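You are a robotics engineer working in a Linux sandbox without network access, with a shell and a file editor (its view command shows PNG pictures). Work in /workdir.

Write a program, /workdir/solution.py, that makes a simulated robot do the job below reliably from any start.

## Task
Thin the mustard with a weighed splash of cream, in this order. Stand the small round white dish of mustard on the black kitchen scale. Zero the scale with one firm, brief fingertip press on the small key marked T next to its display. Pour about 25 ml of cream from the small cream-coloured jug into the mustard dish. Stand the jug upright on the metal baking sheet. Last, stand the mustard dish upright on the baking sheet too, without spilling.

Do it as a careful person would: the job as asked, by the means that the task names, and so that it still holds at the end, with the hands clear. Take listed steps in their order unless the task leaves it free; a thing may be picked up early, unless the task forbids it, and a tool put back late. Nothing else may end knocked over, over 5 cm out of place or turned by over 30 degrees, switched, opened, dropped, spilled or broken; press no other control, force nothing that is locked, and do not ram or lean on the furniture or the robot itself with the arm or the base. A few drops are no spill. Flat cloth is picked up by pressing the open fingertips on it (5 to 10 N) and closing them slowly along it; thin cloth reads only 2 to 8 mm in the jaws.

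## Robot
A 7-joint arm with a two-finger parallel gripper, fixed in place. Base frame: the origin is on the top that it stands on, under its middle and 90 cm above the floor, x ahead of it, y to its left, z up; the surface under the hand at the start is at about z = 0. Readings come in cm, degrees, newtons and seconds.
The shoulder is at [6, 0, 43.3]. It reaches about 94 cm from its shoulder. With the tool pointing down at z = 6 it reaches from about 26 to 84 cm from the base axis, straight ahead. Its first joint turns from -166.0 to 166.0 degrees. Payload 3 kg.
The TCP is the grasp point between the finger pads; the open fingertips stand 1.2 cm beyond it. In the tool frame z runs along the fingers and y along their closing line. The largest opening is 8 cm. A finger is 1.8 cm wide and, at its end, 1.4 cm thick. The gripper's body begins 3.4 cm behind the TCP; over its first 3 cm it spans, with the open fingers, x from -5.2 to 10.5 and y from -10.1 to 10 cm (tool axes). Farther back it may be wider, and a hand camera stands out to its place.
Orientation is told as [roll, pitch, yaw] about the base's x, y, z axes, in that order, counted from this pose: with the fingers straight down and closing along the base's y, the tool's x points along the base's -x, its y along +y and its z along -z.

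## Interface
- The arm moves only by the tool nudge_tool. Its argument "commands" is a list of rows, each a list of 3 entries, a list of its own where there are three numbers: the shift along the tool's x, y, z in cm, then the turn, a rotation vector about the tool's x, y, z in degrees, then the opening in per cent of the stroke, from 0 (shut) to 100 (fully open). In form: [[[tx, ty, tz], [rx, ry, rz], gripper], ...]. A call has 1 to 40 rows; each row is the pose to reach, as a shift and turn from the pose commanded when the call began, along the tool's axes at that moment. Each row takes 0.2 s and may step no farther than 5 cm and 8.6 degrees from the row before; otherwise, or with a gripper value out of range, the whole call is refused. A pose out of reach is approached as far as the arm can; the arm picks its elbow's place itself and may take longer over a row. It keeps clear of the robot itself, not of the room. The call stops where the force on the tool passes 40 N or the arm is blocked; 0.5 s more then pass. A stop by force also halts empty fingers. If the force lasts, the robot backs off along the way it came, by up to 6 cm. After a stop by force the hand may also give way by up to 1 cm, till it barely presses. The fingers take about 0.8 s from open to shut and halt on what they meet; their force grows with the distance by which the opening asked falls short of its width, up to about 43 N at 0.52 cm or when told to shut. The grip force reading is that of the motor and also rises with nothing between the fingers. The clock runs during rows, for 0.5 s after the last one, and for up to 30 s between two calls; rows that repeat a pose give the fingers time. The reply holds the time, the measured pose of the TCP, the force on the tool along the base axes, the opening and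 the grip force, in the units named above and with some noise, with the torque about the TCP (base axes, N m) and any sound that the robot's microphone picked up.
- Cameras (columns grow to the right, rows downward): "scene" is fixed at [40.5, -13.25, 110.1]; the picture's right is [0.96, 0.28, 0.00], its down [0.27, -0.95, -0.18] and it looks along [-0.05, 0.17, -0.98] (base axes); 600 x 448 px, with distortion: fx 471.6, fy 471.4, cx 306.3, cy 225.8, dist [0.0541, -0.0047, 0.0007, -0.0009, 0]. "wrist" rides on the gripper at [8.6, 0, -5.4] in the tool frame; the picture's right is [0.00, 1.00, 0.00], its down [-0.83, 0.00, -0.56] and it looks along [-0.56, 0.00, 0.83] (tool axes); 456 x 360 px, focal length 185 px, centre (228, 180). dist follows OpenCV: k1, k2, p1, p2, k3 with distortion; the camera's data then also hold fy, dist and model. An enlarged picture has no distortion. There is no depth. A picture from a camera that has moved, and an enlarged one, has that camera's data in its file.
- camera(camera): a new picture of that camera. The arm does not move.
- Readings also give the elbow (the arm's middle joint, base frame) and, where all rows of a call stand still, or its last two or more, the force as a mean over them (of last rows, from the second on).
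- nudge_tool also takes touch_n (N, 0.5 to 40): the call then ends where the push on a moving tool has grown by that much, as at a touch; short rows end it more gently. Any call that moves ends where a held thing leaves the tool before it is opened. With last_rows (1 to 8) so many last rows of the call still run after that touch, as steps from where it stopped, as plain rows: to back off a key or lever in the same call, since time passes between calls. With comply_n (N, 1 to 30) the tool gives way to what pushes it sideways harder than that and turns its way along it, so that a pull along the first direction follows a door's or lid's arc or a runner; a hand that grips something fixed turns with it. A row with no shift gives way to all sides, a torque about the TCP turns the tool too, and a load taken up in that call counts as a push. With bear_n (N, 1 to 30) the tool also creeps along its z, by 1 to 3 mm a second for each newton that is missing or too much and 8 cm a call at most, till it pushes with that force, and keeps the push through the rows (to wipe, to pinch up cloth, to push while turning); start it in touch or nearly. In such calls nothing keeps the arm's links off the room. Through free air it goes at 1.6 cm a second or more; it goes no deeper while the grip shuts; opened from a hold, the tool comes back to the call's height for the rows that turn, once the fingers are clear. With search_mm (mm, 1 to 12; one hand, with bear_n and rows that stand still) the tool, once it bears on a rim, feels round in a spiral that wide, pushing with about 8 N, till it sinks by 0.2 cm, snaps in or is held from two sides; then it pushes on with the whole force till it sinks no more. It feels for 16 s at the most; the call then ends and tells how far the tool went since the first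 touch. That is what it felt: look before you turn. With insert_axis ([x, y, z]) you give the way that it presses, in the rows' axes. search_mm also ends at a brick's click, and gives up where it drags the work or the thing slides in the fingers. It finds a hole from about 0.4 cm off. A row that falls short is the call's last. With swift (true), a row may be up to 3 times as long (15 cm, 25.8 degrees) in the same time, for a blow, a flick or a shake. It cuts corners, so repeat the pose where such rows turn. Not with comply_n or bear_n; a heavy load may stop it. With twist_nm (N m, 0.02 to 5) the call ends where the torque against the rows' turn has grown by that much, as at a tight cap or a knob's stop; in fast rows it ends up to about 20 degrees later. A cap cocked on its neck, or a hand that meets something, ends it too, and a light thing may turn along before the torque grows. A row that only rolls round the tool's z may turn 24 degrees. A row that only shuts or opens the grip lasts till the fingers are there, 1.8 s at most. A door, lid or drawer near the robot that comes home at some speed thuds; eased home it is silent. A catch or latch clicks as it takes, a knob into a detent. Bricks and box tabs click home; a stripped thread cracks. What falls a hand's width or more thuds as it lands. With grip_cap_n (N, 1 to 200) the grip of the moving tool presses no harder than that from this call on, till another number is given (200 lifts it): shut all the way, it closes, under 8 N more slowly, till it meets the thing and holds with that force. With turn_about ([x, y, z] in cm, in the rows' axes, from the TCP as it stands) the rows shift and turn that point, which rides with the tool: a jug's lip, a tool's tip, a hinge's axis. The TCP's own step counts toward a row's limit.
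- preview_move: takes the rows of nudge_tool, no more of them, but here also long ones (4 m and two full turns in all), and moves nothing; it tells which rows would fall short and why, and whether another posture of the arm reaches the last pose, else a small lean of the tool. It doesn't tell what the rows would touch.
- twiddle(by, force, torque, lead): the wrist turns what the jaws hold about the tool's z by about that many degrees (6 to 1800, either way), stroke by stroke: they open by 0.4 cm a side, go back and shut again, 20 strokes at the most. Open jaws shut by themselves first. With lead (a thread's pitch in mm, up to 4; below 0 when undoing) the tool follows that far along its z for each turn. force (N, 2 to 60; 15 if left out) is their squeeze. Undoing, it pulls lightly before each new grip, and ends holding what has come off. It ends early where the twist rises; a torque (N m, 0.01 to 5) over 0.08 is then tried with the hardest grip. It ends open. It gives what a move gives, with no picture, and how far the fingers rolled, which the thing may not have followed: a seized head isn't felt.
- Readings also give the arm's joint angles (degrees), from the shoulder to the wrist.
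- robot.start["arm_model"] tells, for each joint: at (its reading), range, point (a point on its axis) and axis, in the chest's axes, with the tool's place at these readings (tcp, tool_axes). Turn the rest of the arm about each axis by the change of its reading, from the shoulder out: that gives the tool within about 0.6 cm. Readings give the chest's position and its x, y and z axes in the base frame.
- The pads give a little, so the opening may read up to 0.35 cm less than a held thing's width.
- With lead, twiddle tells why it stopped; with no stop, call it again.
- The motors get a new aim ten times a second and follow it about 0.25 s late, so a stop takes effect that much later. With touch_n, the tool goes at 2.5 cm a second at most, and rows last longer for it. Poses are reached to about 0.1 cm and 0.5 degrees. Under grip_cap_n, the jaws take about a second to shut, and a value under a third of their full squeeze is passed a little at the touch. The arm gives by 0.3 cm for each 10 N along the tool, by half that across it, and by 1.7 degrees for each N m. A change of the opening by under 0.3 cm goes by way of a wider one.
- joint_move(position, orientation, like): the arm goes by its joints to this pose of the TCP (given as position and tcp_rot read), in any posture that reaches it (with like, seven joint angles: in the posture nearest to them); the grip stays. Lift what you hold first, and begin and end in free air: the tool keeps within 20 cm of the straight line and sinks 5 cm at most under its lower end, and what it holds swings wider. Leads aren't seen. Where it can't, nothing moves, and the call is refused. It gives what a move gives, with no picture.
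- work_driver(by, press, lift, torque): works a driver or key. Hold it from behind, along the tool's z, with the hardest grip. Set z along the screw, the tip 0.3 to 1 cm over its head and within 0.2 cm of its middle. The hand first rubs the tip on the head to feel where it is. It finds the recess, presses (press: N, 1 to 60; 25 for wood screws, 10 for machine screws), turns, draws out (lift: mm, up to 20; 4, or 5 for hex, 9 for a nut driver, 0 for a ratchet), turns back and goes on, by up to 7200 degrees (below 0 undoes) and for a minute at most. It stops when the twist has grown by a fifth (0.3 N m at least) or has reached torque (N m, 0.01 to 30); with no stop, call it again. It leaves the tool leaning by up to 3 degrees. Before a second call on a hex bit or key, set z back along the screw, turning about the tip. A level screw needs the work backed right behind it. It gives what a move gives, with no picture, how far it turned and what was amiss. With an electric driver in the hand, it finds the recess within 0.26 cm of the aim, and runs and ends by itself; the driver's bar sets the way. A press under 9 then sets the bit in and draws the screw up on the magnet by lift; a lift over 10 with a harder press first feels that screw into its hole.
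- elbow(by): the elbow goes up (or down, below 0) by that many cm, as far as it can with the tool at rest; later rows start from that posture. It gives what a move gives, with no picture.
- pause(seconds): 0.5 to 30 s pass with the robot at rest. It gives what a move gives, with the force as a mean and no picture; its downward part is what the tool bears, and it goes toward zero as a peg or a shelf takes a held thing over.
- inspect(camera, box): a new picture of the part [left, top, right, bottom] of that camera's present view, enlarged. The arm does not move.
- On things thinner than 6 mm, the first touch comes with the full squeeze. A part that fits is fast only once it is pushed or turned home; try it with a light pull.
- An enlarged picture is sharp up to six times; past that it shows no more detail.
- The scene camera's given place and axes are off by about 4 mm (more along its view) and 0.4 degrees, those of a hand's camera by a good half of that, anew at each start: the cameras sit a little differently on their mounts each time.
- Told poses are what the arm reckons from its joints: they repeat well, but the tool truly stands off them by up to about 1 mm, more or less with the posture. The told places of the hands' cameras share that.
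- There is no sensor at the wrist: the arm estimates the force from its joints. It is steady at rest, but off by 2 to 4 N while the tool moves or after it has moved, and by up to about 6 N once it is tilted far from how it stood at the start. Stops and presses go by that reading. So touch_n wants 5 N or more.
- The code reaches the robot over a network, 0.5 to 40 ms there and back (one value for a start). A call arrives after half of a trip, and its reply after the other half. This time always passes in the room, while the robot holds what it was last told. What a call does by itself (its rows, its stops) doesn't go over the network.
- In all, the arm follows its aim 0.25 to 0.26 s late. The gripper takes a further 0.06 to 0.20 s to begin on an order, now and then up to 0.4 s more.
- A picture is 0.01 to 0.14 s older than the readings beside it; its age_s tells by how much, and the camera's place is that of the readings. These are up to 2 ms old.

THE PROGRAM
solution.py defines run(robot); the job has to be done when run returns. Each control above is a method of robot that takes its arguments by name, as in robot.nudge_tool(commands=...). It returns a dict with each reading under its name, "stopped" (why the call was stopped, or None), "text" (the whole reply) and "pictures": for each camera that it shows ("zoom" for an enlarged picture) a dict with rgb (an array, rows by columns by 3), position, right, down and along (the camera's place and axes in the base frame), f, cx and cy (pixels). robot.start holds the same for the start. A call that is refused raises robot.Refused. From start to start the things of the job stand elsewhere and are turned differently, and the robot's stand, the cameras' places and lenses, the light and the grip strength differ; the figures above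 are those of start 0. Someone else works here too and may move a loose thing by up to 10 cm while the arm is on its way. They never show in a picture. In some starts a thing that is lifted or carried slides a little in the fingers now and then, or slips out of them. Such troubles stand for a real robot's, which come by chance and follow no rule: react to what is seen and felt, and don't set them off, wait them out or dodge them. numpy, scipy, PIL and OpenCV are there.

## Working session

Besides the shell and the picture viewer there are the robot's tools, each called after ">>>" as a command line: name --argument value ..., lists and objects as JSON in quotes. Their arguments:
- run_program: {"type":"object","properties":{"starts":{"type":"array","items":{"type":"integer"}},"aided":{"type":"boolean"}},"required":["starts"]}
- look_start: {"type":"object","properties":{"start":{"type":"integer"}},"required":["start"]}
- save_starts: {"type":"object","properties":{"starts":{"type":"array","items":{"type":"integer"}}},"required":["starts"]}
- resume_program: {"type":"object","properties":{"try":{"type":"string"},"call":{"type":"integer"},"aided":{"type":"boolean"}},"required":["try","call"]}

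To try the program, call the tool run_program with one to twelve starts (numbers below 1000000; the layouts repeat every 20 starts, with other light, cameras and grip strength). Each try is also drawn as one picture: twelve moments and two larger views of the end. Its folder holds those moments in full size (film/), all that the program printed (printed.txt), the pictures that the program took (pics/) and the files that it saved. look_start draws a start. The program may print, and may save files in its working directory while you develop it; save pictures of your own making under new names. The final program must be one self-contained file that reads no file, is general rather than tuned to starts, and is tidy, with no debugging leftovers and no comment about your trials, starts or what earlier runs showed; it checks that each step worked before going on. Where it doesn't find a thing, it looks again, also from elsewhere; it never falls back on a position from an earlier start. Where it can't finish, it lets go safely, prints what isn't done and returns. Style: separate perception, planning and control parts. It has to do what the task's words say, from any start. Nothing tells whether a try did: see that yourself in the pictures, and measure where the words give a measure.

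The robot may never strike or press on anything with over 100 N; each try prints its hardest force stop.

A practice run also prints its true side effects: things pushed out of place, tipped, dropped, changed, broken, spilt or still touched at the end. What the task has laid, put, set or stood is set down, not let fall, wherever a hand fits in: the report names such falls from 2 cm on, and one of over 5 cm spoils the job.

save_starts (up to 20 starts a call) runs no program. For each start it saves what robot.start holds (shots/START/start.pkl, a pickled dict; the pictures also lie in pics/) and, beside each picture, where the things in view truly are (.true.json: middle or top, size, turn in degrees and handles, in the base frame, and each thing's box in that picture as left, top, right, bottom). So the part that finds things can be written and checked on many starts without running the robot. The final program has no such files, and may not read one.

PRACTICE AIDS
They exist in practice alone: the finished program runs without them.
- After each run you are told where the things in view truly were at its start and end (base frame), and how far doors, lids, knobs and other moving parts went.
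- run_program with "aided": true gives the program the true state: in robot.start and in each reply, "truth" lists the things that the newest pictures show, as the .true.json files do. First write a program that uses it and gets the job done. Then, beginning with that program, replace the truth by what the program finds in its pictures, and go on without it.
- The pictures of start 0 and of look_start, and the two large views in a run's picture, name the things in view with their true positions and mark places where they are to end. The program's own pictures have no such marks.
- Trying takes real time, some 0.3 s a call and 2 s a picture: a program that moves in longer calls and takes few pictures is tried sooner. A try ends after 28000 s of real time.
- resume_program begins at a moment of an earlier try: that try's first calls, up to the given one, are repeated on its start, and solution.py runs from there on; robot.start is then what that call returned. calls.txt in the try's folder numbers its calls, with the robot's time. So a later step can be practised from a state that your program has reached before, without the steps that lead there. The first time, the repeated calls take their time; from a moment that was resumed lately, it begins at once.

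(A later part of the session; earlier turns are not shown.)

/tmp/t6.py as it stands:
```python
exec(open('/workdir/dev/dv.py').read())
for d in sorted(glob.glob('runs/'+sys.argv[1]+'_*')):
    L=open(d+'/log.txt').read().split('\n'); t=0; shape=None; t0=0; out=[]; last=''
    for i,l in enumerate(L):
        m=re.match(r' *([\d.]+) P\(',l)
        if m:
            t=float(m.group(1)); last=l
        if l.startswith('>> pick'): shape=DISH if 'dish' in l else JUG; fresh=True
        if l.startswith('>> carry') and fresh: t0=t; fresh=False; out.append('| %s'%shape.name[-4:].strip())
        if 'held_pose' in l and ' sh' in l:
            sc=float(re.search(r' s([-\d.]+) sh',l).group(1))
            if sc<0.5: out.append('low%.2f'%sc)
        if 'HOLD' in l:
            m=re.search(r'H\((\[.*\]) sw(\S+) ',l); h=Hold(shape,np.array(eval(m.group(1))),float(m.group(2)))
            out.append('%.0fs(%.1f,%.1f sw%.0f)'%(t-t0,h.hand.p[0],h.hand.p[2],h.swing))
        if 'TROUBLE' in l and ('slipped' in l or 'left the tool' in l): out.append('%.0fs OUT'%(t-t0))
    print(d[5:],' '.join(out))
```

>>> run_program --starts '[97,98,100,84,86,89,90,93,94,95,88,103]'

```text
start 97: the program ran to its end; ended at 235 s after 159 calls; force stops 0; side effects: none; picture: runs/025_start97/film.png
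truly, at the start (base frame, cm): mustard dish middle [54.0, 8.7, 1.6], turned 105.0 degrees; kitchen scale pan top [54.3, -23.2, 1.8], turned -135.0 degrees; kitchen scale tare button middle [43.1, -19.7, 1.9], slid to -0.0 (shut 0.0, open 0.2); milk jug middle [45.5, -2.8, 5.0], turned 120.0 degrees; baking sheet top [31.1, -37.5, 0.4], turned -45.0 degrees; small glass bowl middle [65.2, 20.8, 2.3], turned -135.0 degrees; spoon middle [29.0, -5.7, 0.9], turned -39.0 degrees; teaspoon middle [24.4, -7.4, 0.7], turned -47.0 degrees; kitchen scale middle [53.0, -21.9, 0.9], turned -135.0 degrees
truly, at the end (base frame, cm): mustard dish middle [27.6, -29.6, 2.0], turned 19.0 degrees; kitchen scale pan top [54.3, -23.2, 1.8], turned -135.0 degrees; kitchen scale tare button middle [43.1, -19.7, 1.9], slid to -0.0 (shut 0.0, open 0.2); milk jug middle [39.6, -38.9, 5.4], turned 77.0 degrees; baking sheet top [31.1, -37.5, 0.4], turned -45.0 degrees; baking sheet middle [31.1, -37.5, 0.9], turned -45.0 degrees; whisk middle [13.8, -21.6, 2.7], turned -132.0 degrees; kitchen scale middle [53.0, -21.9, 0.9], turned -135.0 degrees; tongs middle [9.0, -17.7, 1.5], turned -137.0 degrees; teaspoon middle [24.4, -7.4, 0.7], turned -47.0 degrees; spoon middle [29.0, -5.7, 0.9], turned -39.0 degrees
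truly, parts that move: kitchen scale tare button slides from 0 (shut) to 2 (open) mm: -0 at the start, -0 to -0 on the way, -0 at the end
Done: 25 g of cream is in the mustard; the jug and the dish stand on the baking sheet.

start 98: the program ran to its end; ended at 226 s after 156 calls; force stops 0; side effects: none; picture: runs/025_start98/film.png
truly, at the start (base frame, cm): mustard dish middle [53.6, 38.3, 1.6], turned 156.0 degrees; kitchen scale pan top [54.8, 22.0, 1.8], turned -90.0 degrees; kitchen scale tare button middle [44.4, 16.5, 1.9], slid to -0.0 (shut 0.0, open 0.2); milk jug middle [39.9, 43.1, 5.0], turned 137.0 degrees; baking sheet top [48.5, -4.5, 0.4], turned 0.0 degrees; baking sheet middle [48.5, -4.5, 0.9], turned 0.0 degrees; kitchen scale middle [53.0, 22.0, 0.9], turned -90.0 degrees; whisk middle [25.0, -5.5, 2.7], turned -87.0 degrees; spoon middle [24.5, 16.5, 0.9], turned 6.0 degrees; teaspoon middle [22.5, 12.0, 0.7], turned -2.0 degrees
truly, at the end (base frame, cm): mustard dish middle [40.9, -4.5, 2.0], turned 125.0 degrees; kitchen scale pan top [54.8, 22.0, 1.8], turned -90.0 degrees; kitchen scale tare button middle [44.4, 16.5, 1.9], slid to -0.0 (shut 0.0, open 0.2); milk jug middle [55.2, 0.2, 5.4], turned 122.0 degrees; baking sheet top [48.5, -4.5, 0.4], turned 0.0 degrees; baking sheet middle [48.5, -4.5, 0.9], turned 0.0 degrees; whisk middle [25.0, -5.5, 2.7], turned -87.0 degrees; kitchen scale middle [53.0, 22.0, 0.9], turned -90.0 degrees; tongs middle [18.9, -6.2, 1.5], turned -92.0 degrees; teaspoon middle [22.5, 12.0, 0.7], turned -2.0 degrees; spoon middle [24.5, 16.5, 0.9], turned 6.0 degrees
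truly, parts that move: kitchen scale tare button slides from 0 (shut) to 2 (open) mm: -0 at the start, -0 to -0 on the way, -0 at the end
Done: 25 g of cream is in the mustard; the jug and the dish stand on the baking sheet.

start 100: the program ran to its end; ended at 330 s after 205 calls; force stops 0; side effects: none; picture: runs/025_start100/film.png
truly, at the start (base frame, cm): mustard dish middle [52.8, 33.8, 1.6], turned -176.0 degrees; kitchen scale pan top [54.8, 17.0, 1.8], turned -90.0 degrees; kitchen scale tare button middle [44.4, 11.5, 1.9], slid to -0.0 (shut 0.0, open 0.2); milk jug middle [21.8, 22.1, 5.0], turned 152.0 degrees; baking sheet top [48.5, -9.5, 0.4], turned 0.0 degrees; kitchen scale middle [53.0, 17.0, 0.9], turned -90.0 degrees; spoon middle [24.5, 11.5, 0.9], turned 6.0 degrees; baking sheet middle [48.5, -9.5, 0.9], turned 0.0 degrees; teaspoon middle [22.5, 7.0, 0.7], turned -2.0 degrees
truly, at the end (base frame, cm): mustard dish middle [40.2, -9.6, 2.0], turned 172.0 degrees; kitchen scale pan top [54.8, 17.0, 1.8], turned -90.0 degrees; kitchen scale tare button middle [44.4, 11.5, 1.9], slid to -0.0 (shut 0.0, open 0.2); milk jug middle [55.1, -5.0, 5.4], turned 122.0 degrees; baking sheet top [48.5, -9.5, 0.4], turned 0.0 degrees; baking sheet middle [48.5, -9.5, 0.9], turned 0.0 degrees; whisk middle [25.0, -10.5, 2.7], turned -87.0 degrees; kitchen scale middle [53.0, 17.0, 0.9], turned -90.0 degrees; tongs middle [18.9, -11.2, 1.5], turned -92.0 degrees; teaspoon middle [22.5, 7.0, 0.7], turned -2.0 degrees; spoon middle [24.5, 11.5, 0.9], turned 6.0 degrees
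truly, parts that move: kitchen scale tare button slides from 0 (shut) to 2 (open) mm: -0 at the start, -0 to -0 on the way, -0 at the end
trouble: carry stopped in row 7: the held thing left the tool; the commanded pose is now the measured one
trouble: pour_cream the arm fell short of its aim
trouble: carry the arm fell short of its aim
Done: 26 g of cream is in the mustard; the jug and the dish stand on the baking sheet.

start 84: the program ran to its end; ended at 253 s after 161 calls; force stops 0; side effects: none; picture: runs/025_start84/film.png
truly, at the start (base frame, cm): mustard dish middle [36.5, 44.3, 1.6], turned 72.0 degrees; kitchen scale pan top [54.8, 17.0, 1.8], turned -90.0 degrees; kitchen scale tare button middle [44.4, 11.5, 1.9], slid to -0.0 (shut 0.0, open 0.2); milk jug middle [14.6, 45.4, 5.0], turned 125.0 degrees; baking sheet top [48.5, -9.5, 0.4], turned 0.0 degrees; kitchen scale middle [53.0, 17.0, 0.9], turned -90.0 degrees; baking sheet middle [48.5, -9.5, 0.9], turned 0.0 degrees; spoon middle [24.5, 11.5, 0.9], turned 6.0 degrees; whisk middle [25.0, -10.5, 2.7], turned -87.0 degrees
truly, at the end (base frame, cm): mustard dish middle [40.9, -9.5, 2.0], turned 55.0 degrees; kitchen scale pan top [54.8, 17.0, 1.8], turned -90.0 degrees; kitchen scale tare button middle [44.4, 11.5, 1.9], slid to -0.0 (shut 0.0, open 0.2); milk jug middle [55.0, -10.8, 5.4], turned 122.0 degrees; baking sheet top [48.5, -9.5, 0.4], turned 0.0 degrees; baking sheet middle [48.5, -9.5, 0.9], turned 0.0 degrees; whisk middle [25.0, -10.5, 2.7], turned -87.0 degrees; kitchen scale middle [53.0, 17.0, 0.9], turned -90.0 degrees; tongs middle [18.9, -11.2, 1.5], turned -92.0 degrees; teaspoon middle [22.5, 7.0, 0.7], turned -2.0 degrees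; spoon middle [24.5, 11.5, 0.9], turned 6.0 degrees
truly, parts that move: kitchen scale tare button slides from 0 (shut) to 2 (open) mm: -0 at the start, -0 to -0 on the way, -0 at the end
Done: 25 g of cream is in the mustard; the jug and the dish stand on the baking sheet.

start 86: the program ran to its end; ended at 235 s after 162 calls; force stops 0; side effects: none; picture: runs/025_start86/film.png
truly, at the start (base frame, cm): mustard dish middle [56.3, -8.6, 1.6], turned 167.0 degrees; kitchen scale pan top [50.8, -26.7, 1.8], turned -135.0 degrees; kitchen scale tare button middle [39.5, -23.3, 1.9], slid to -0.0 (shut 0.0, open 0.2); milk jug middle [25.0, 14.5, 5.0], turned 108.0 degrees; baking sheet top [27.6, -41.0, 0.4], turned -45.0 degrees; kitchen scale middle [49.5, -25.4, 0.9], turned -135.0 degrees; spoon middle [25.5, -9.2, 0.9], turned -39.0 degrees; teaspoon middle [20.9, -11.0, 0.7], turned -47.0 degrees
truly, at the end (base frame, cm): mustard dish middle [21.6, -35.1, 2.0], turned 169.0 degrees; kitchen scale pan top [50.8, -26.7, 1.8], turned -135.0 degrees; kitchen scale tare button middle [39.5, -23.3, 1.9], slid to -0.0 (shut 0.0, open 0.2); milk jug middle [35.5, -42.3, 5.4], turned 77.0 degrees; baking sheet top [27.6, -41.0, 0.4], turned -45.0 degrees; baking sheet middle [27.6, -41.0, 0.9], turned -45.0 degrees; whisk middle [10.3, -25.1, 2.7], turned -132.0 degrees; kitchen scale middle [49.5, -25.4, 0.9], turned -135.0 degrees; tongs middle [5.5, -21.3, 1.5], turned -137.0 degrees; teaspoon middle [20.9, -11.0, 0.7], turned -47.0 degrees; spoon middle [25.5, -9.2, 0.9], turned -39.0 degrees
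truly, parts that move: kitchen scale tare button slides from 0 (shut) to 2 (open) mm: -0 at the start, -0 to -0 on the way, -0 at the end
Done: 25 g of cream is in the mustard; the jug and the dish stand on the baking sheet.

start 89: the program ran to its end; ended at 219 s after 154 calls; force stops 0; side effects: none; picture: runs/025_start89/film.png
truly, at the start (base frame, cm): mustard dish middle [66.0, 37.1, 1.6], turned 170.0 degrees; kitchen scale pan top [54.8, 22.0, 1.8], turned -90.0 degrees; kitchen scale tare button middle [44.4, 16.5, 1.9], slid to -0.0 (shut 0.0, open 0.2); milk jug middle [28.0, 31.0, 5.0], turned -104.0 degrees; baking sheet top [53.2, -9.2, 0.4], turned -177.0 degrees; kitchen scale middle [53.0, 22.0, 0.9], turned -90.0 degrees; spoon middle [24.5, 16.5, 0.9], turned 6.0 degrees
truly, at the end (base frame, cm): mustard dish middle [44.8, -6.8, 2.0], turned 172.0 degrees; kitchen scale pan top [54.8, 22.0, 1.8], turned -90.0 degrees; kitchen scale tare button middle [44.4, 16.5, 1.9], slid to -0.0 (shut 0.0, open 0.2); milk jug middle [59.5, -4.1, 5.4], turned 122.0 degrees; baking sheet top [53.2, -9.2, 0.4], turned -177.0 degrees; baking sheet middle [53.2, -9.2, 0.9], turned -177.0 degrees; whisk middle [25.0, -5.5, 2.7], turned -87.0 degrees; kitchen scale middle [53.0, 22.0, 0.9], turned -90.0 degrees; tongs middle [18.9, -6.2, 1.5], turned -92.0 degrees
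truly, parts that move: kitchen scale tare button slides from 0 (shut) to 2 (open) mm: -0 at the start, -0 to -0 on the way, -0 at the end
Done: 25 g of cream is in the mustard; the jug and the dish stand on the baking sheet.

start 90: the program ran to its end; ended at 236 s after 172 calls; force stops 0; side effects: none; picture: runs/025_start90/film.png
truly, at the start (base frame, cm): mustard dish middle [65.8, 27.0, 1.6], turned -93.0 degrees; kitchen scale pan top [54.8, 12.0, 1.8], turned -90.0 degrees; kitchen scale tare button middle [44.4, 6.5, 1.9], slid to -0.0 (shut 0.0, open 0.2); milk jug middle [13.0, 30.6, 5.0], turned 138.0 degrees; baking sheet top [48.5, -14.5, 0.4], turned 0.0 degrees; kitchen scale middle [53.0, 12.0, 0.9], turned -90.0 degrees; small glass bowl middle [31.4, 50.8, 2.3], turned -90.0 degrees; zucchini stick middle [61.9, 51.0, 1.9], turned -110.0 degrees; zucchini stick middle [70.9, 44.8, 1.9], turned -116.0 degrees; zucchini stick middle [63.4, 55.3, 2.1], turned -106.0 degrees; zucchini stick middle [72.5, 47.8, 1.8], turned -117.0 degrees; zucchini stick middle [73.1, 52.1, 4.2], turned -28.0 degrees; spoon middle [24.5, 6.5, 0.9], turned 6.0 degrees; zucchini stick middle [65.9, 59.4, 2.1], turned -105.0 degrees; zucchini stick middle [74.3, 50.9, 1.8], turned -120.0 degrees
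truly, at the end (base frame, cm): mustard dish middle [40.2, -11.6, 2.0], turned -93.0 degrees; kitchen scale pan top [54.8, 12.0, 1.8], turned -90.0 degrees; kitchen scale tare button middle [44.4, 6.5, 1.9], slid to -0.0 (shut 0.0, open 0.2); milk jug middle [55.2, -15.8, 5.4], turned 121.0 degrees; baking sheet top [48.5, -14.5, 0.4], turned 0.0 degrees; baking sheet middle [48.5, -14.5, 0.9], turned 0.0 degrees; whisk middle [25.0, -15.5, 2.7], turned -87.0 degrees; kitchen scale middle [53.0, 12.0, 0.9], turned -90.0 degrees; tongs middle [18.9, -16.2, 1.5], turned -92.0 degrees; teaspoon middle [22.5, 2.0, 0.7], turned -2.0 degrees; spoon middle [24.5, 6.5, 0.9], turned 6.0 degrees
truly, parts that move: kitchen scale tare button slides from 0 (shut) to 2 (open) mm: -0 at the start, -0 to -0 on the way, -0 at the end
Done: 25 g of cream is in the mustard; the jug and the dish stand on the baking sheet.

start 93: the program ran to its end; ended at 221 s after 160 calls; force stops 0; side effects: none; picture: runs/025_start93/film.png
truly, at the start (base frame, cm): mustard dish middle [64.0, -7.6, 1.6], turned -107.0 degrees; kitchen scale pan top [54.3, -23.2, 1.8], turned -135.0 degrees; kitchen scale tare button middle [43.1, -19.7, 1.9], slid to -0.0 (shut 0.0, open 0.2); milk jug middle [46.6, 4.1, 5.0], turned -132.0 degrees; baking sheet top [31.1, -37.5, 0.4], turned -45.0 degrees; spoon middle [29.0, -5.7, 0.9], turned -39.0 degrees; small glass bowl middle [65.2, 20.8, 2.3], turned -135.0 degrees; teaspoon middle [24.4, -7.4, 0.7], turned -47.0 degrees; kitchen scale middle [53.0, -21.9, 0.9], turned -135.0 degrees
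truly, at the end (base frame, cm): mustard dish middle [23.0, -33.9, 2.0], turned -107.0 degrees; kitchen scale pan top [54.3, -23.2, 1.8], turned -135.0 degrees; kitchen scale tare button middle [43.1, -19.7, 1.9], slid to -0.0 (shut 0.0, open 0.2); milk jug middle [37.7, -39.4, 5.4], turned 122.0 degrees; baking sheet top [31.1, -37.5, 0.4], turned -45.0 degrees; baking sheet middle [31.1, -37.5, 0.9], turned -45.0 degrees; whisk middle [13.8, -21.6, 2.7], turned -132.0 degrees; kitchen scale middle [53.0, -21.9, 0.9], turned -135.0 degrees; tongs middle [9.0, -17.7, 1.5], turned -137.0 degrees; teaspoon middle [24.4, -7.4, 0.7], turned -47.0 degrees; spoon middle [29.0, -5.7, 0.9], turned -39.0 degrees
truly, parts that move: kitchen scale tare button slides from 0 (shut) to 2 (open) mm: -0 at the start, -0 to -0 on the way, -0 at the end
Done: 25 g of cream is in the mustard; the jug and the dish stand on the baking sheet.

start 94: the program ran to its end; ended at 266 s after 165 calls; force stops 0; side effects: none; picture: runs/025_start94/film.png
truly, at the start (base frame, cm): mustard dish middle [22.2, 44.5, 1.6], turned 37.0 degrees; kitchen scale pan top [40.9, 36.6, 1.8], turned -45.0 degrees; kitchen scale tare button middle [37.4, 25.4, 1.9], slid to -0.0 (shut 0.0, open 0.2); milk jug middle [7.8, 34.0, 5.0], turned -160.0 degrees; baking sheet top [55.2, 13.4, 0.4], turned 45.0 degrees; baking sheet middle [55.2, 13.4, 0.9], turned 45.0 degrees; kitchen scale middle [39.6, 35.4, 0.9], turned -45.0 degrees; whisk middle [39.2, -3.9, 2.7], turned -42.0 degrees; spoon middle [23.3, 11.3, 0.9], turned 51.0 degrees; tongs middle [35.4, -8.6, 1.5], turned -47.0 degrees
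truly, at the end (base frame, cm): mustard dish middle [49.3, 7.6, 2.0], turned 38.0 degrees; kitchen scale pan top [40.9, 36.6, 1.8], turned -45.0 degrees; kitchen scale tare button middle [37.4, 25.4, 1.9], slid to -0.0 (shut 0.0, open 0.2); milk jug middle [56.5, 21.5, 5.4], turned 166.0 degrees; baking sheet top [55.2, 13.4, 0.4], turned 45.0 degrees; baking sheet middle [55.2, 13.4, 0.9], turned 45.0 degrees; whisk middle [39.2, -3.9, 2.7], turned -42.0 degrees; kitchen scale middle [39.6, 35.4, 0.9], turned -45.0 degrees; tongs middle [35.4, -8.6, 1.5], turned -47.0 degrees; teaspoon middle [25.1, 6.7, 0.7], turned 43.0 degrees; spoon middle [23.3, 11.3, 0.9], turned 51.0 degrees
truly, parts that move: kitchen scale tare button slides from 0 (shut) to 2 (open) mm: -0 at the start, -0 to -0 on the way, -0 at the end
trouble: carry stopped in row 7: the held thing left the tool; the commanded pose is now the measured one
Done: 25 g of cream is in the mustard; the jug and the dish stand on the baking sheet.

start 95: the program ran to its end; ended at 244 s after 160 calls; force stops 0; side effects: none; picture: runs/025_start95/film.png
truly, at the start (base frame, cm): mustard dish middle [51.3, 35.6, 1.6], turned 21.0 degrees; kitchen scale pan top [54.8, 17.0, 1.8], turned -90.0 degrees; kitchen scale tare button middle [44.4, 11.5, 1.9], slid to -0.0 (shut 0.0, open 0.2); milk jug middle [29.2, 27.4, 5.0], turned 48.0 degrees; baking sheet top [48.5, -9.5, 0.4], turned 0.0 degrees; kitchen scale middle [53.0, 17.0, 0.9], turned -90.0 degrees; small glass bowl middle [31.4, 55.8, 2.3], turned -90.0 degrees; zucchini stick middle [61.9, 56.0, 1.9], turned -110.0 degrees; spoon middle [24.5, 11.5, 0.9], turned 6.0 degrees; zucchini stick middle [70.9,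 49.8, 1.9], turned -116.0 degrees; zucchini stick middle [63.4, 60.3, 2.1], turned -106.0 degrees
truly, at the end (base frame, cm): mustard dish middle [40.0, -9.5, 2.0], turned 5.0 degrees; kitchen scale pan top [54.8, 17.0, 1.8], turned -90.0 degrees; kitchen scale tare button middle [44.4, 11.5, 1.9], slid to -0.0 (shut 0.0, open 0.2); milk jug middle [54.9, -4.7, 5.4], turned 122.0 degrees; baking sheet top [48.5, -9.5, 0.4], turned 0.0 degrees; baking sheet middle [48.5, -9.5, 0.9], turned 0.0 degrees; whisk middle [25.0, -10.5, 2.7], turned -87.0 degrees; kitchen scale middle [53.0, 17.0, 0.9], turned -90.0 degrees; tongs middle [18.9, -11.2, 1.5], turned -92.0 degrees; teaspoon middle [22.5, 7.0, 0.7], turned -2.0 degrees; spoon middle [24.5, 11.5, 0.9], turned 6.0 degrees
truly, parts that move: kitchen scale tare button slides from 0 (shut) to 2 (open) mm: -0 at the start, -0 to -0 on the way, -0 at the end
Done: 25 g of cream is in the mustard; the jug and the dish stand on the baking sheet.

start 88: the program ran to its end; ended at 260 s after 170 calls; force stops 0; side effects: none; picture: runs/025_start88/film.png
truly, at the start (base frame, cm): mustard dish middle [39.4, 43.2, 1.6], turned 44.0 degrees; kitchen scale pan top [54.8, 17.0, 1.8], turned -90.0 degrees; kitchen scale tare button middle [44.4, 11.5, 1.9], slid to -0.0 (shut 0.0, open 0.2); milk jug middle [15.9, 39.5, 5.0], turned 106.0 degrees; baking sheet top [51.3, -13.8, 0.4], turned 175.0 degrees; baking sheet middle [51.3, -13.8, 0.9], turned 175.0 degrees; whisk middle [25.0, -10.5, 2.7], turned -87.0 degrees; tongs middle [18.9, -11.2, 1.5], turned -92.0 degrees; kitchen scale middle [53.0, 17.0, 0.9], turned -90.0 degrees; teaspoon middle [22.5, 7.0, 0.7], turned -2.0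 degrees; spoon middle [24.5, 11.5, 0.9], turned 6.0 degrees
truly, at the end (base frame, cm): mustard dish middle [43.4, -10.3, 2.0], turned 45.0 degrees; kitchen scale pan top [54.8, 17.0, 1.8], turned -90.0 degrees; kitchen scale tare button middle [44.4, 11.5, 1.9], slid to -0.0 (shut 0.0, open 0.2); milk jug middle [58.4, -10.0, 5.4], turned 121.0 degrees; baking sheet top [51.3, -13.8, 0.4], turned 175.0 degrees; baking sheet middle [51.3, -13.8, 0.9], turned 175.0 degrees; whisk middle [25.0, -10.5, 2.7], turned -87.0 degrees; kitchen scale middle [53.0, 17.0, 0.9], turned -90.0 degrees; tongs middle [18.9, -11.2, 1.5], turned -92.0 degrees; teaspoon middle [22.5, 7.0, 0.7], turned -2.0 degrees; spoon middle [24.5, 11.5, 0.9], turned 6.0 degrees
truly, parts that move: kitchen scale tare button slides from 0 (shut) to 2 (open) mm: -0 at the start, -0 to -0 on the way, -0 at the end
Done: 24 g of cream is in the mustard; the jug and the dish stand on the baking sheet.

start 103: the program ran to its end; ended at 237 s after 151 calls; force stops 0; side effects: none; picture: runs/025_start103/film.png
truly, at the start (base frame, cm): mustard dish middle [44.3, 38.4, 1.6], turned -89.0 degrees; kitchen scale pan top [54.8, 12.0, 1.8], turned -90.0 degrees; kitchen scale tare button middle [44.4, 6.5, 1.9], slid to -0.0 (shut 0.0, open 0.2); milk jug middle [22.5, 28.1, 5.0], turned 7.0 degrees; baking sheet top [55.1, -15.0, 0.4], turned 170.0 degrees; baking sheet middle [55.1, -15.0, 0.9], turned 170.0 degrees; whisk middle [25.0, -15.5, 2.7], turned -87.0 degrees; tongs middle [18.9, -16.2, 1.5], turned -92.0 degrees
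truly, at the end (base frame, cm): mustard dish middle [63.5, -13.4, 2.0], turned 166.0 degrees; kitchen scale pan top [54.8, 12.0, 1.8], turned -90.0 degrees; kitchen scale tare button middle [44.4, 6.5, 1.9], slid to -0.0 (shut 0.0, open 0.2); milk jug middle [46.5, -9.1, 5.4], turned 122.0 degrees; baking sheet top [55.1, -15.0, 0.4], turned 170.0 degrees; baking sheet middle [55.1, -15.0, 0.9], turned 170.0 degrees; kitchen scale middle [53.0, 12.0, 0.9], turned -90.0 degrees; whisk middle [25.0, -15.5, 2.7], turned -87.0 degrees; teaspoon middle [22.5, 2.0, 0.7], turned -2.0 degrees; tongs middle [18.9, -16.2, 1.5], turned -92.0 degrees; spoon middle [24.5, 6.5, 0.9], turned 6.0 degrees
truly, parts that move: kitchen scale tare button slides from 0 (shut) to 2 (open) mm: -0 at the start, -0 to -0 on the way, -0 at the end
Done: 25 g of cream is in the mustard; the jug and the dish stand on the baking sheet.
```

```bash
cd /workdir && cp dev/solution_v6.py solution.py; python3 /tmp/t6.py 025
```

```text
025_start100 | dish 3s OUT | dish | jug 8s(-5.8,8.1 sw6) | jug | dish
025_start103 | dish | jug | dish
025_start84 | dish | jug 2s(-5.6,7.8 sw36) 96s(-5.5,7.5 sw49) 100s(-5.6,7.5 sw47) | dish
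025_start86 | dish | jug 28s(-6.3,8.4 sw5) | dish
025_start88 | dish | jug 33s(-5.9,8.0 sw5) | dish
025_start89 | dish | jug | dish
025_start90 | dish | jug 2s(-5.5,7.8 sw38) 95s(-5.4,7.6 sw52) 99s(-5.4,7.7 sw47) | dish
025_start93 | dish | jug 10s(-6.1,8.1 sw19) 18s(-6.2,8.1 sw24) 86s(-6.2,8.3 sw26) | dish
025_start94 | dish 3s OUT | dish | jug | dish 4s(-0.1,3.6 sw-0)
025_start95 | dish | jug | dish
025_start97 | dish | jug 12s(-5.8,8.1 sw7) | dish
025_start98 | dish | jug 14s(-6.1,8.1 sw6) | dish
```

```bash
cd /workdir; ls; ls runs | tail -20; wc -l dev/p*.py solution.py; cat runs/025_start100/log.txt | tail -80
```

```text
dev
pics
runs
shots
solution.py
start0
024_start76
024_start77
024_start78
024_start79
024_start80
024_start81
024_start82
024_start83
025_start100
025_start103
025_start84
025_start86
025_start88
025_start89
025_start90
025_start93
025_start94
025_start95
025_start97
025_start98
    66 dev/p0_head.py
   186 dev/p1_shapes.py
   310 dev/p2_perception.py
   311 dev/p3_planning.py
   457 dev/p4_control.py
  1315 solution.py
  2645 total
      camera_offset dict P([56.2, 16.4, 29.3] y18 p25) 7.96 -> [[-0.05, 0.27, 0.08] 0.92]
   pic 76
        best 0.93
      locate view scale [52.96, 16.8, 0.0] 14.00 -> M(P([52.9, 16.8, 0.0] y0 p0) s0.93 sh1.00)
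        best 0.59
      locate view baking sheet [48.29, -9.63, 0.0] 14.00 -> M(P([48.5, -9.8, 0.0] y0 p0) s0.59 sh0.80)
        best 0.75
      locate view mustard dish [56.74, 16.6, 1.8] 14.00 -> M(P([56.7, 16.6, 1.8] y0 p0) s0.75 sh1.00)
        best 0.73
      locate view jug [56.08, -6.61, 0.4] 14.00 -> M(P([56.2, -6.8, 0.4] y303 p0) s0.73 sh1.00)
>> approach mustard dish
      plan_grasp Scene mustard dish -> [H([0.0, -4.05, -3.05] sw0.0 L0.00) P([56.7, 16.6, 1.8] y20 p0)]
 299.4 P([55.2, 20.4, 13.5] y20 p-0) w2.39 g0 q [21, 29, 1, 129, -2, 22, 4] F [0, -1, 0]  
   pic 77
        best 0.97
      close_pose view mustard dish P([56.7, 16.6, 1.8] y20 p0) 0.65 -> P([56.8, 16.7, 1.8] y20 p0)
 300.6 P([55.4, 20.4, 13.5] y20 p0) w2.39 g0 q [20, 29, 2, 128, -2, 22, 4] F [-1, -1, 0]  
 305.0 P([55.4, 20.5, 4.8] y20 p-0) w2.39 g0 q [22, 43, 1, 123, -3, 14, 5] F [1, 0, -1]  
 306.2 P([55.4, 20.5, 4.8] y20 p-0) w0.44 g38 q [22, 43, 1, 123, -3, 14, 5] F [1, 0, -1]  
   pic 78
      gripped_pose view mustard dish P([56.8, 16.7, 1.8] y20 p0) -> P([56.8, 16.8, 1.9] y23 p0)
>> stand_on baking sheet
      plan_place Scene H([0.05, -3.97, -2.95] sw0.1 L0.00) P([56.8, 16.8, 1.9] y20 p0) array(3, 3) -> P([40.3, -9.7, 0.4] y5 p0)
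>> carry P([40.3, -9.7, 0.4] y5 p0) inf
      plan_route Scene H([0.05, -3.97, -2.95] sw0.1 L0.00) P([56.8, 16.8, 1.9] y20 p0) P([40.3, -9.7, 0.4] y5 p0) -> [[P([56.8, 16.8, 4.4] y20 p0)] [20.. P([46.6, 11.8, 4.4] y9 p0)] [12.. P([42.4, 0.9, 4.4] y5 p0)] [8.. P([40.3, -9.7, 4.4] y5 p0)]]
 308.0 P([55.4, 20.5, 7.4] y20 p-0) w0.44 g38 q [21, 39, 1, 125, -2, 16, 4] F [0, 1, -3]  
   pic 79
      held_pose view mustard dish P([56.9, 16.8, 4.4] y20 p0) [55.64, 20.61, 7.75] -> P([56.9, 16.8, 4.4] y19 p-1)
        held_pose best s0.98 sh
 310.6 P([46.0, 15.7, 7.4] y9 p-0) w0.44 g38 q [22, 32, 0, 145, 1, 4, 11] F [-1, 0, -2]  
   pic 80
      held_pose view mustard dish P([46.7, 11.8, 4.4] y9 p0) [46.23, 15.75, 7.78] -> P([46.7, 11.8, 4.4] y8 p-0)
        held_pose best s0.95 sh
 313.2 P([41.9, 4.9, 7.3] y5 p-0) w0.44 g38 q [7, 29, 0, 156, -2, -6, 4] F [1, -1, 0]  
   pic 81
      held_pose view mustard dish P([42.3, 0.9, 4.3] y5 p-0) [42.1, 4.89, 7.67] -> P([42.3, 0.9, 4.2] y5 p-0)
        held_pose best s0.78 sh
 315.7 P([39.9, -5.7, 7.4] y5 p-0) w0.44 g38 q [-9, 28, -3, 159, -10, -8, -7] F [1, 1, -2]  
   pic 82
      held_pose view mustard dish P([40.3, -9.7, 4.4] y5 p-0) [40.07, -5.71, 7.75] -> P([40.3, -9.7, 4.3] y5 p-0)
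        held_pose best s0.81 sh
   pic 83
      still_there view baking sheet P([48.3, -9.6, 0.0] y0 p0) -> True
>> set_down P([40.3, -9.7, 0.4] y5 p0)
 318.3 P([39.9, -5.7, 4.6] y5 p-0) w0.44 g38 q [-8, 35, -3, 156, -10, -11, -6] F [-2, -1, -1]  
   pic 84
      held_pose view mustard dish P([40.3, -9.7, 1.7] y5 p-0) [40.14, -5.71, 5.02] -> P([40.4, -9.7, 1.6] y5 p-1)
        held_pose best s0.84 sh
 320.5 P([40.0, -5.7, 3.4] y5 p0) w0.44 g38 q [-8, 37, -3, 155, -10, -12, -6] F [-1, 0, 0] stopped in row 7: the force on the tool changed by as much as was aske 
   pic 85
      held_pose view mustard dish P([40.3, -9.6, 0.5] y5 p0) [40.16, -5.67, 3.81] -> P([40.3, -9.7, 0.5] y5 p-0)
        held_pose best s0.80 sh
>> release
 321.8 P([40.0, -5.7, 3.4] y5 p0) w2.44 g0 q [-8, 37, -3, 155, -10, -12, -6] F [-1, 0, 0]  
 324.0 P([39.9, -5.7, 13.5] y5 p0) w2.44 g0 q [-14, 14, 2, 163, -10, 4, -8] F [-1, -1, 0]  
>> observe baking sheet mustard dish
 326.3 P([47.6, -9.5, 29.5] y-13 p25) w8.00 g0 q [-18, 5, 5, 131, 0, 69, 0] F [-1, 0, 1]  
      camera_offset dict P([47.6, -9.5, 29.5] y-13 p25) 8.00 -> [[-0.06, 0.25, 0.08] 0.87]
   pic 86
        best 0.75
      locate view scale [52.96, 16.8, 0.0] 14.00 -> M(P([52.8, 16.7, 0.0] y-0 p0) s0.75 sh0.99)
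        best 0.75
      locate view baking sheet [48.29, -9.63, 0.0] 14.00 -> M(P([48.3, -9.6, 0.0] y0 p0) s0.75 sh0.95)
        best 0.75
      locate view mustard dish [40.34, -9.65, 0.4] 14.00 -> M(P([40.1, -9.7, 0.4] y0 p0) s0.75 sh1.00)
        best 0.59
      locate view jug [56.08, -6.61, 0.4] 14.00 -> M(P([56.1, -6.6, 0.4] y303 p0) s0.59 sh1.00)
>> observe baking sheet mustard dish jug
 329.8 P([47.7, -9.5, 29.4] y-13 p25) w8.00 g0 q [-18, 5, 5, 131, 0, 69, 0] F [0, 0, 1]  
      camera_offset dict P([47.7, -9.5, 29.4] y-13 p25) 8.00 -> [[-0.06, 0.27, 0.07] 0.88]
   pic 87
        best 0.76
      locate view scale [52.96, 16.8, 0.0] 14.00 -> M(P([52.8, 16.7, 0.0] y-0 p0) s0.76 sh0.99)
        best 0.75
      locate view baking sheet [48.28, -9.64, 0.0] 14.00 -> M(P([48.3, -9.7, 0.0] y0 p0) s0.75 sh0.95)
        best 0.75
      locate view mustard dish [40.13, -9.71, 0.4] 14.00 -> M(P([40.1, -9.7, 0.4] y0 p0) s0.75 sh1.00)
        best 0.58
      locate view jug [56.08, -6.61, 0.4] 14.00 -> M(P([56.1, -6.6, 0.4] y303 p0) s0.58 sh1.00)
cpu 85
```

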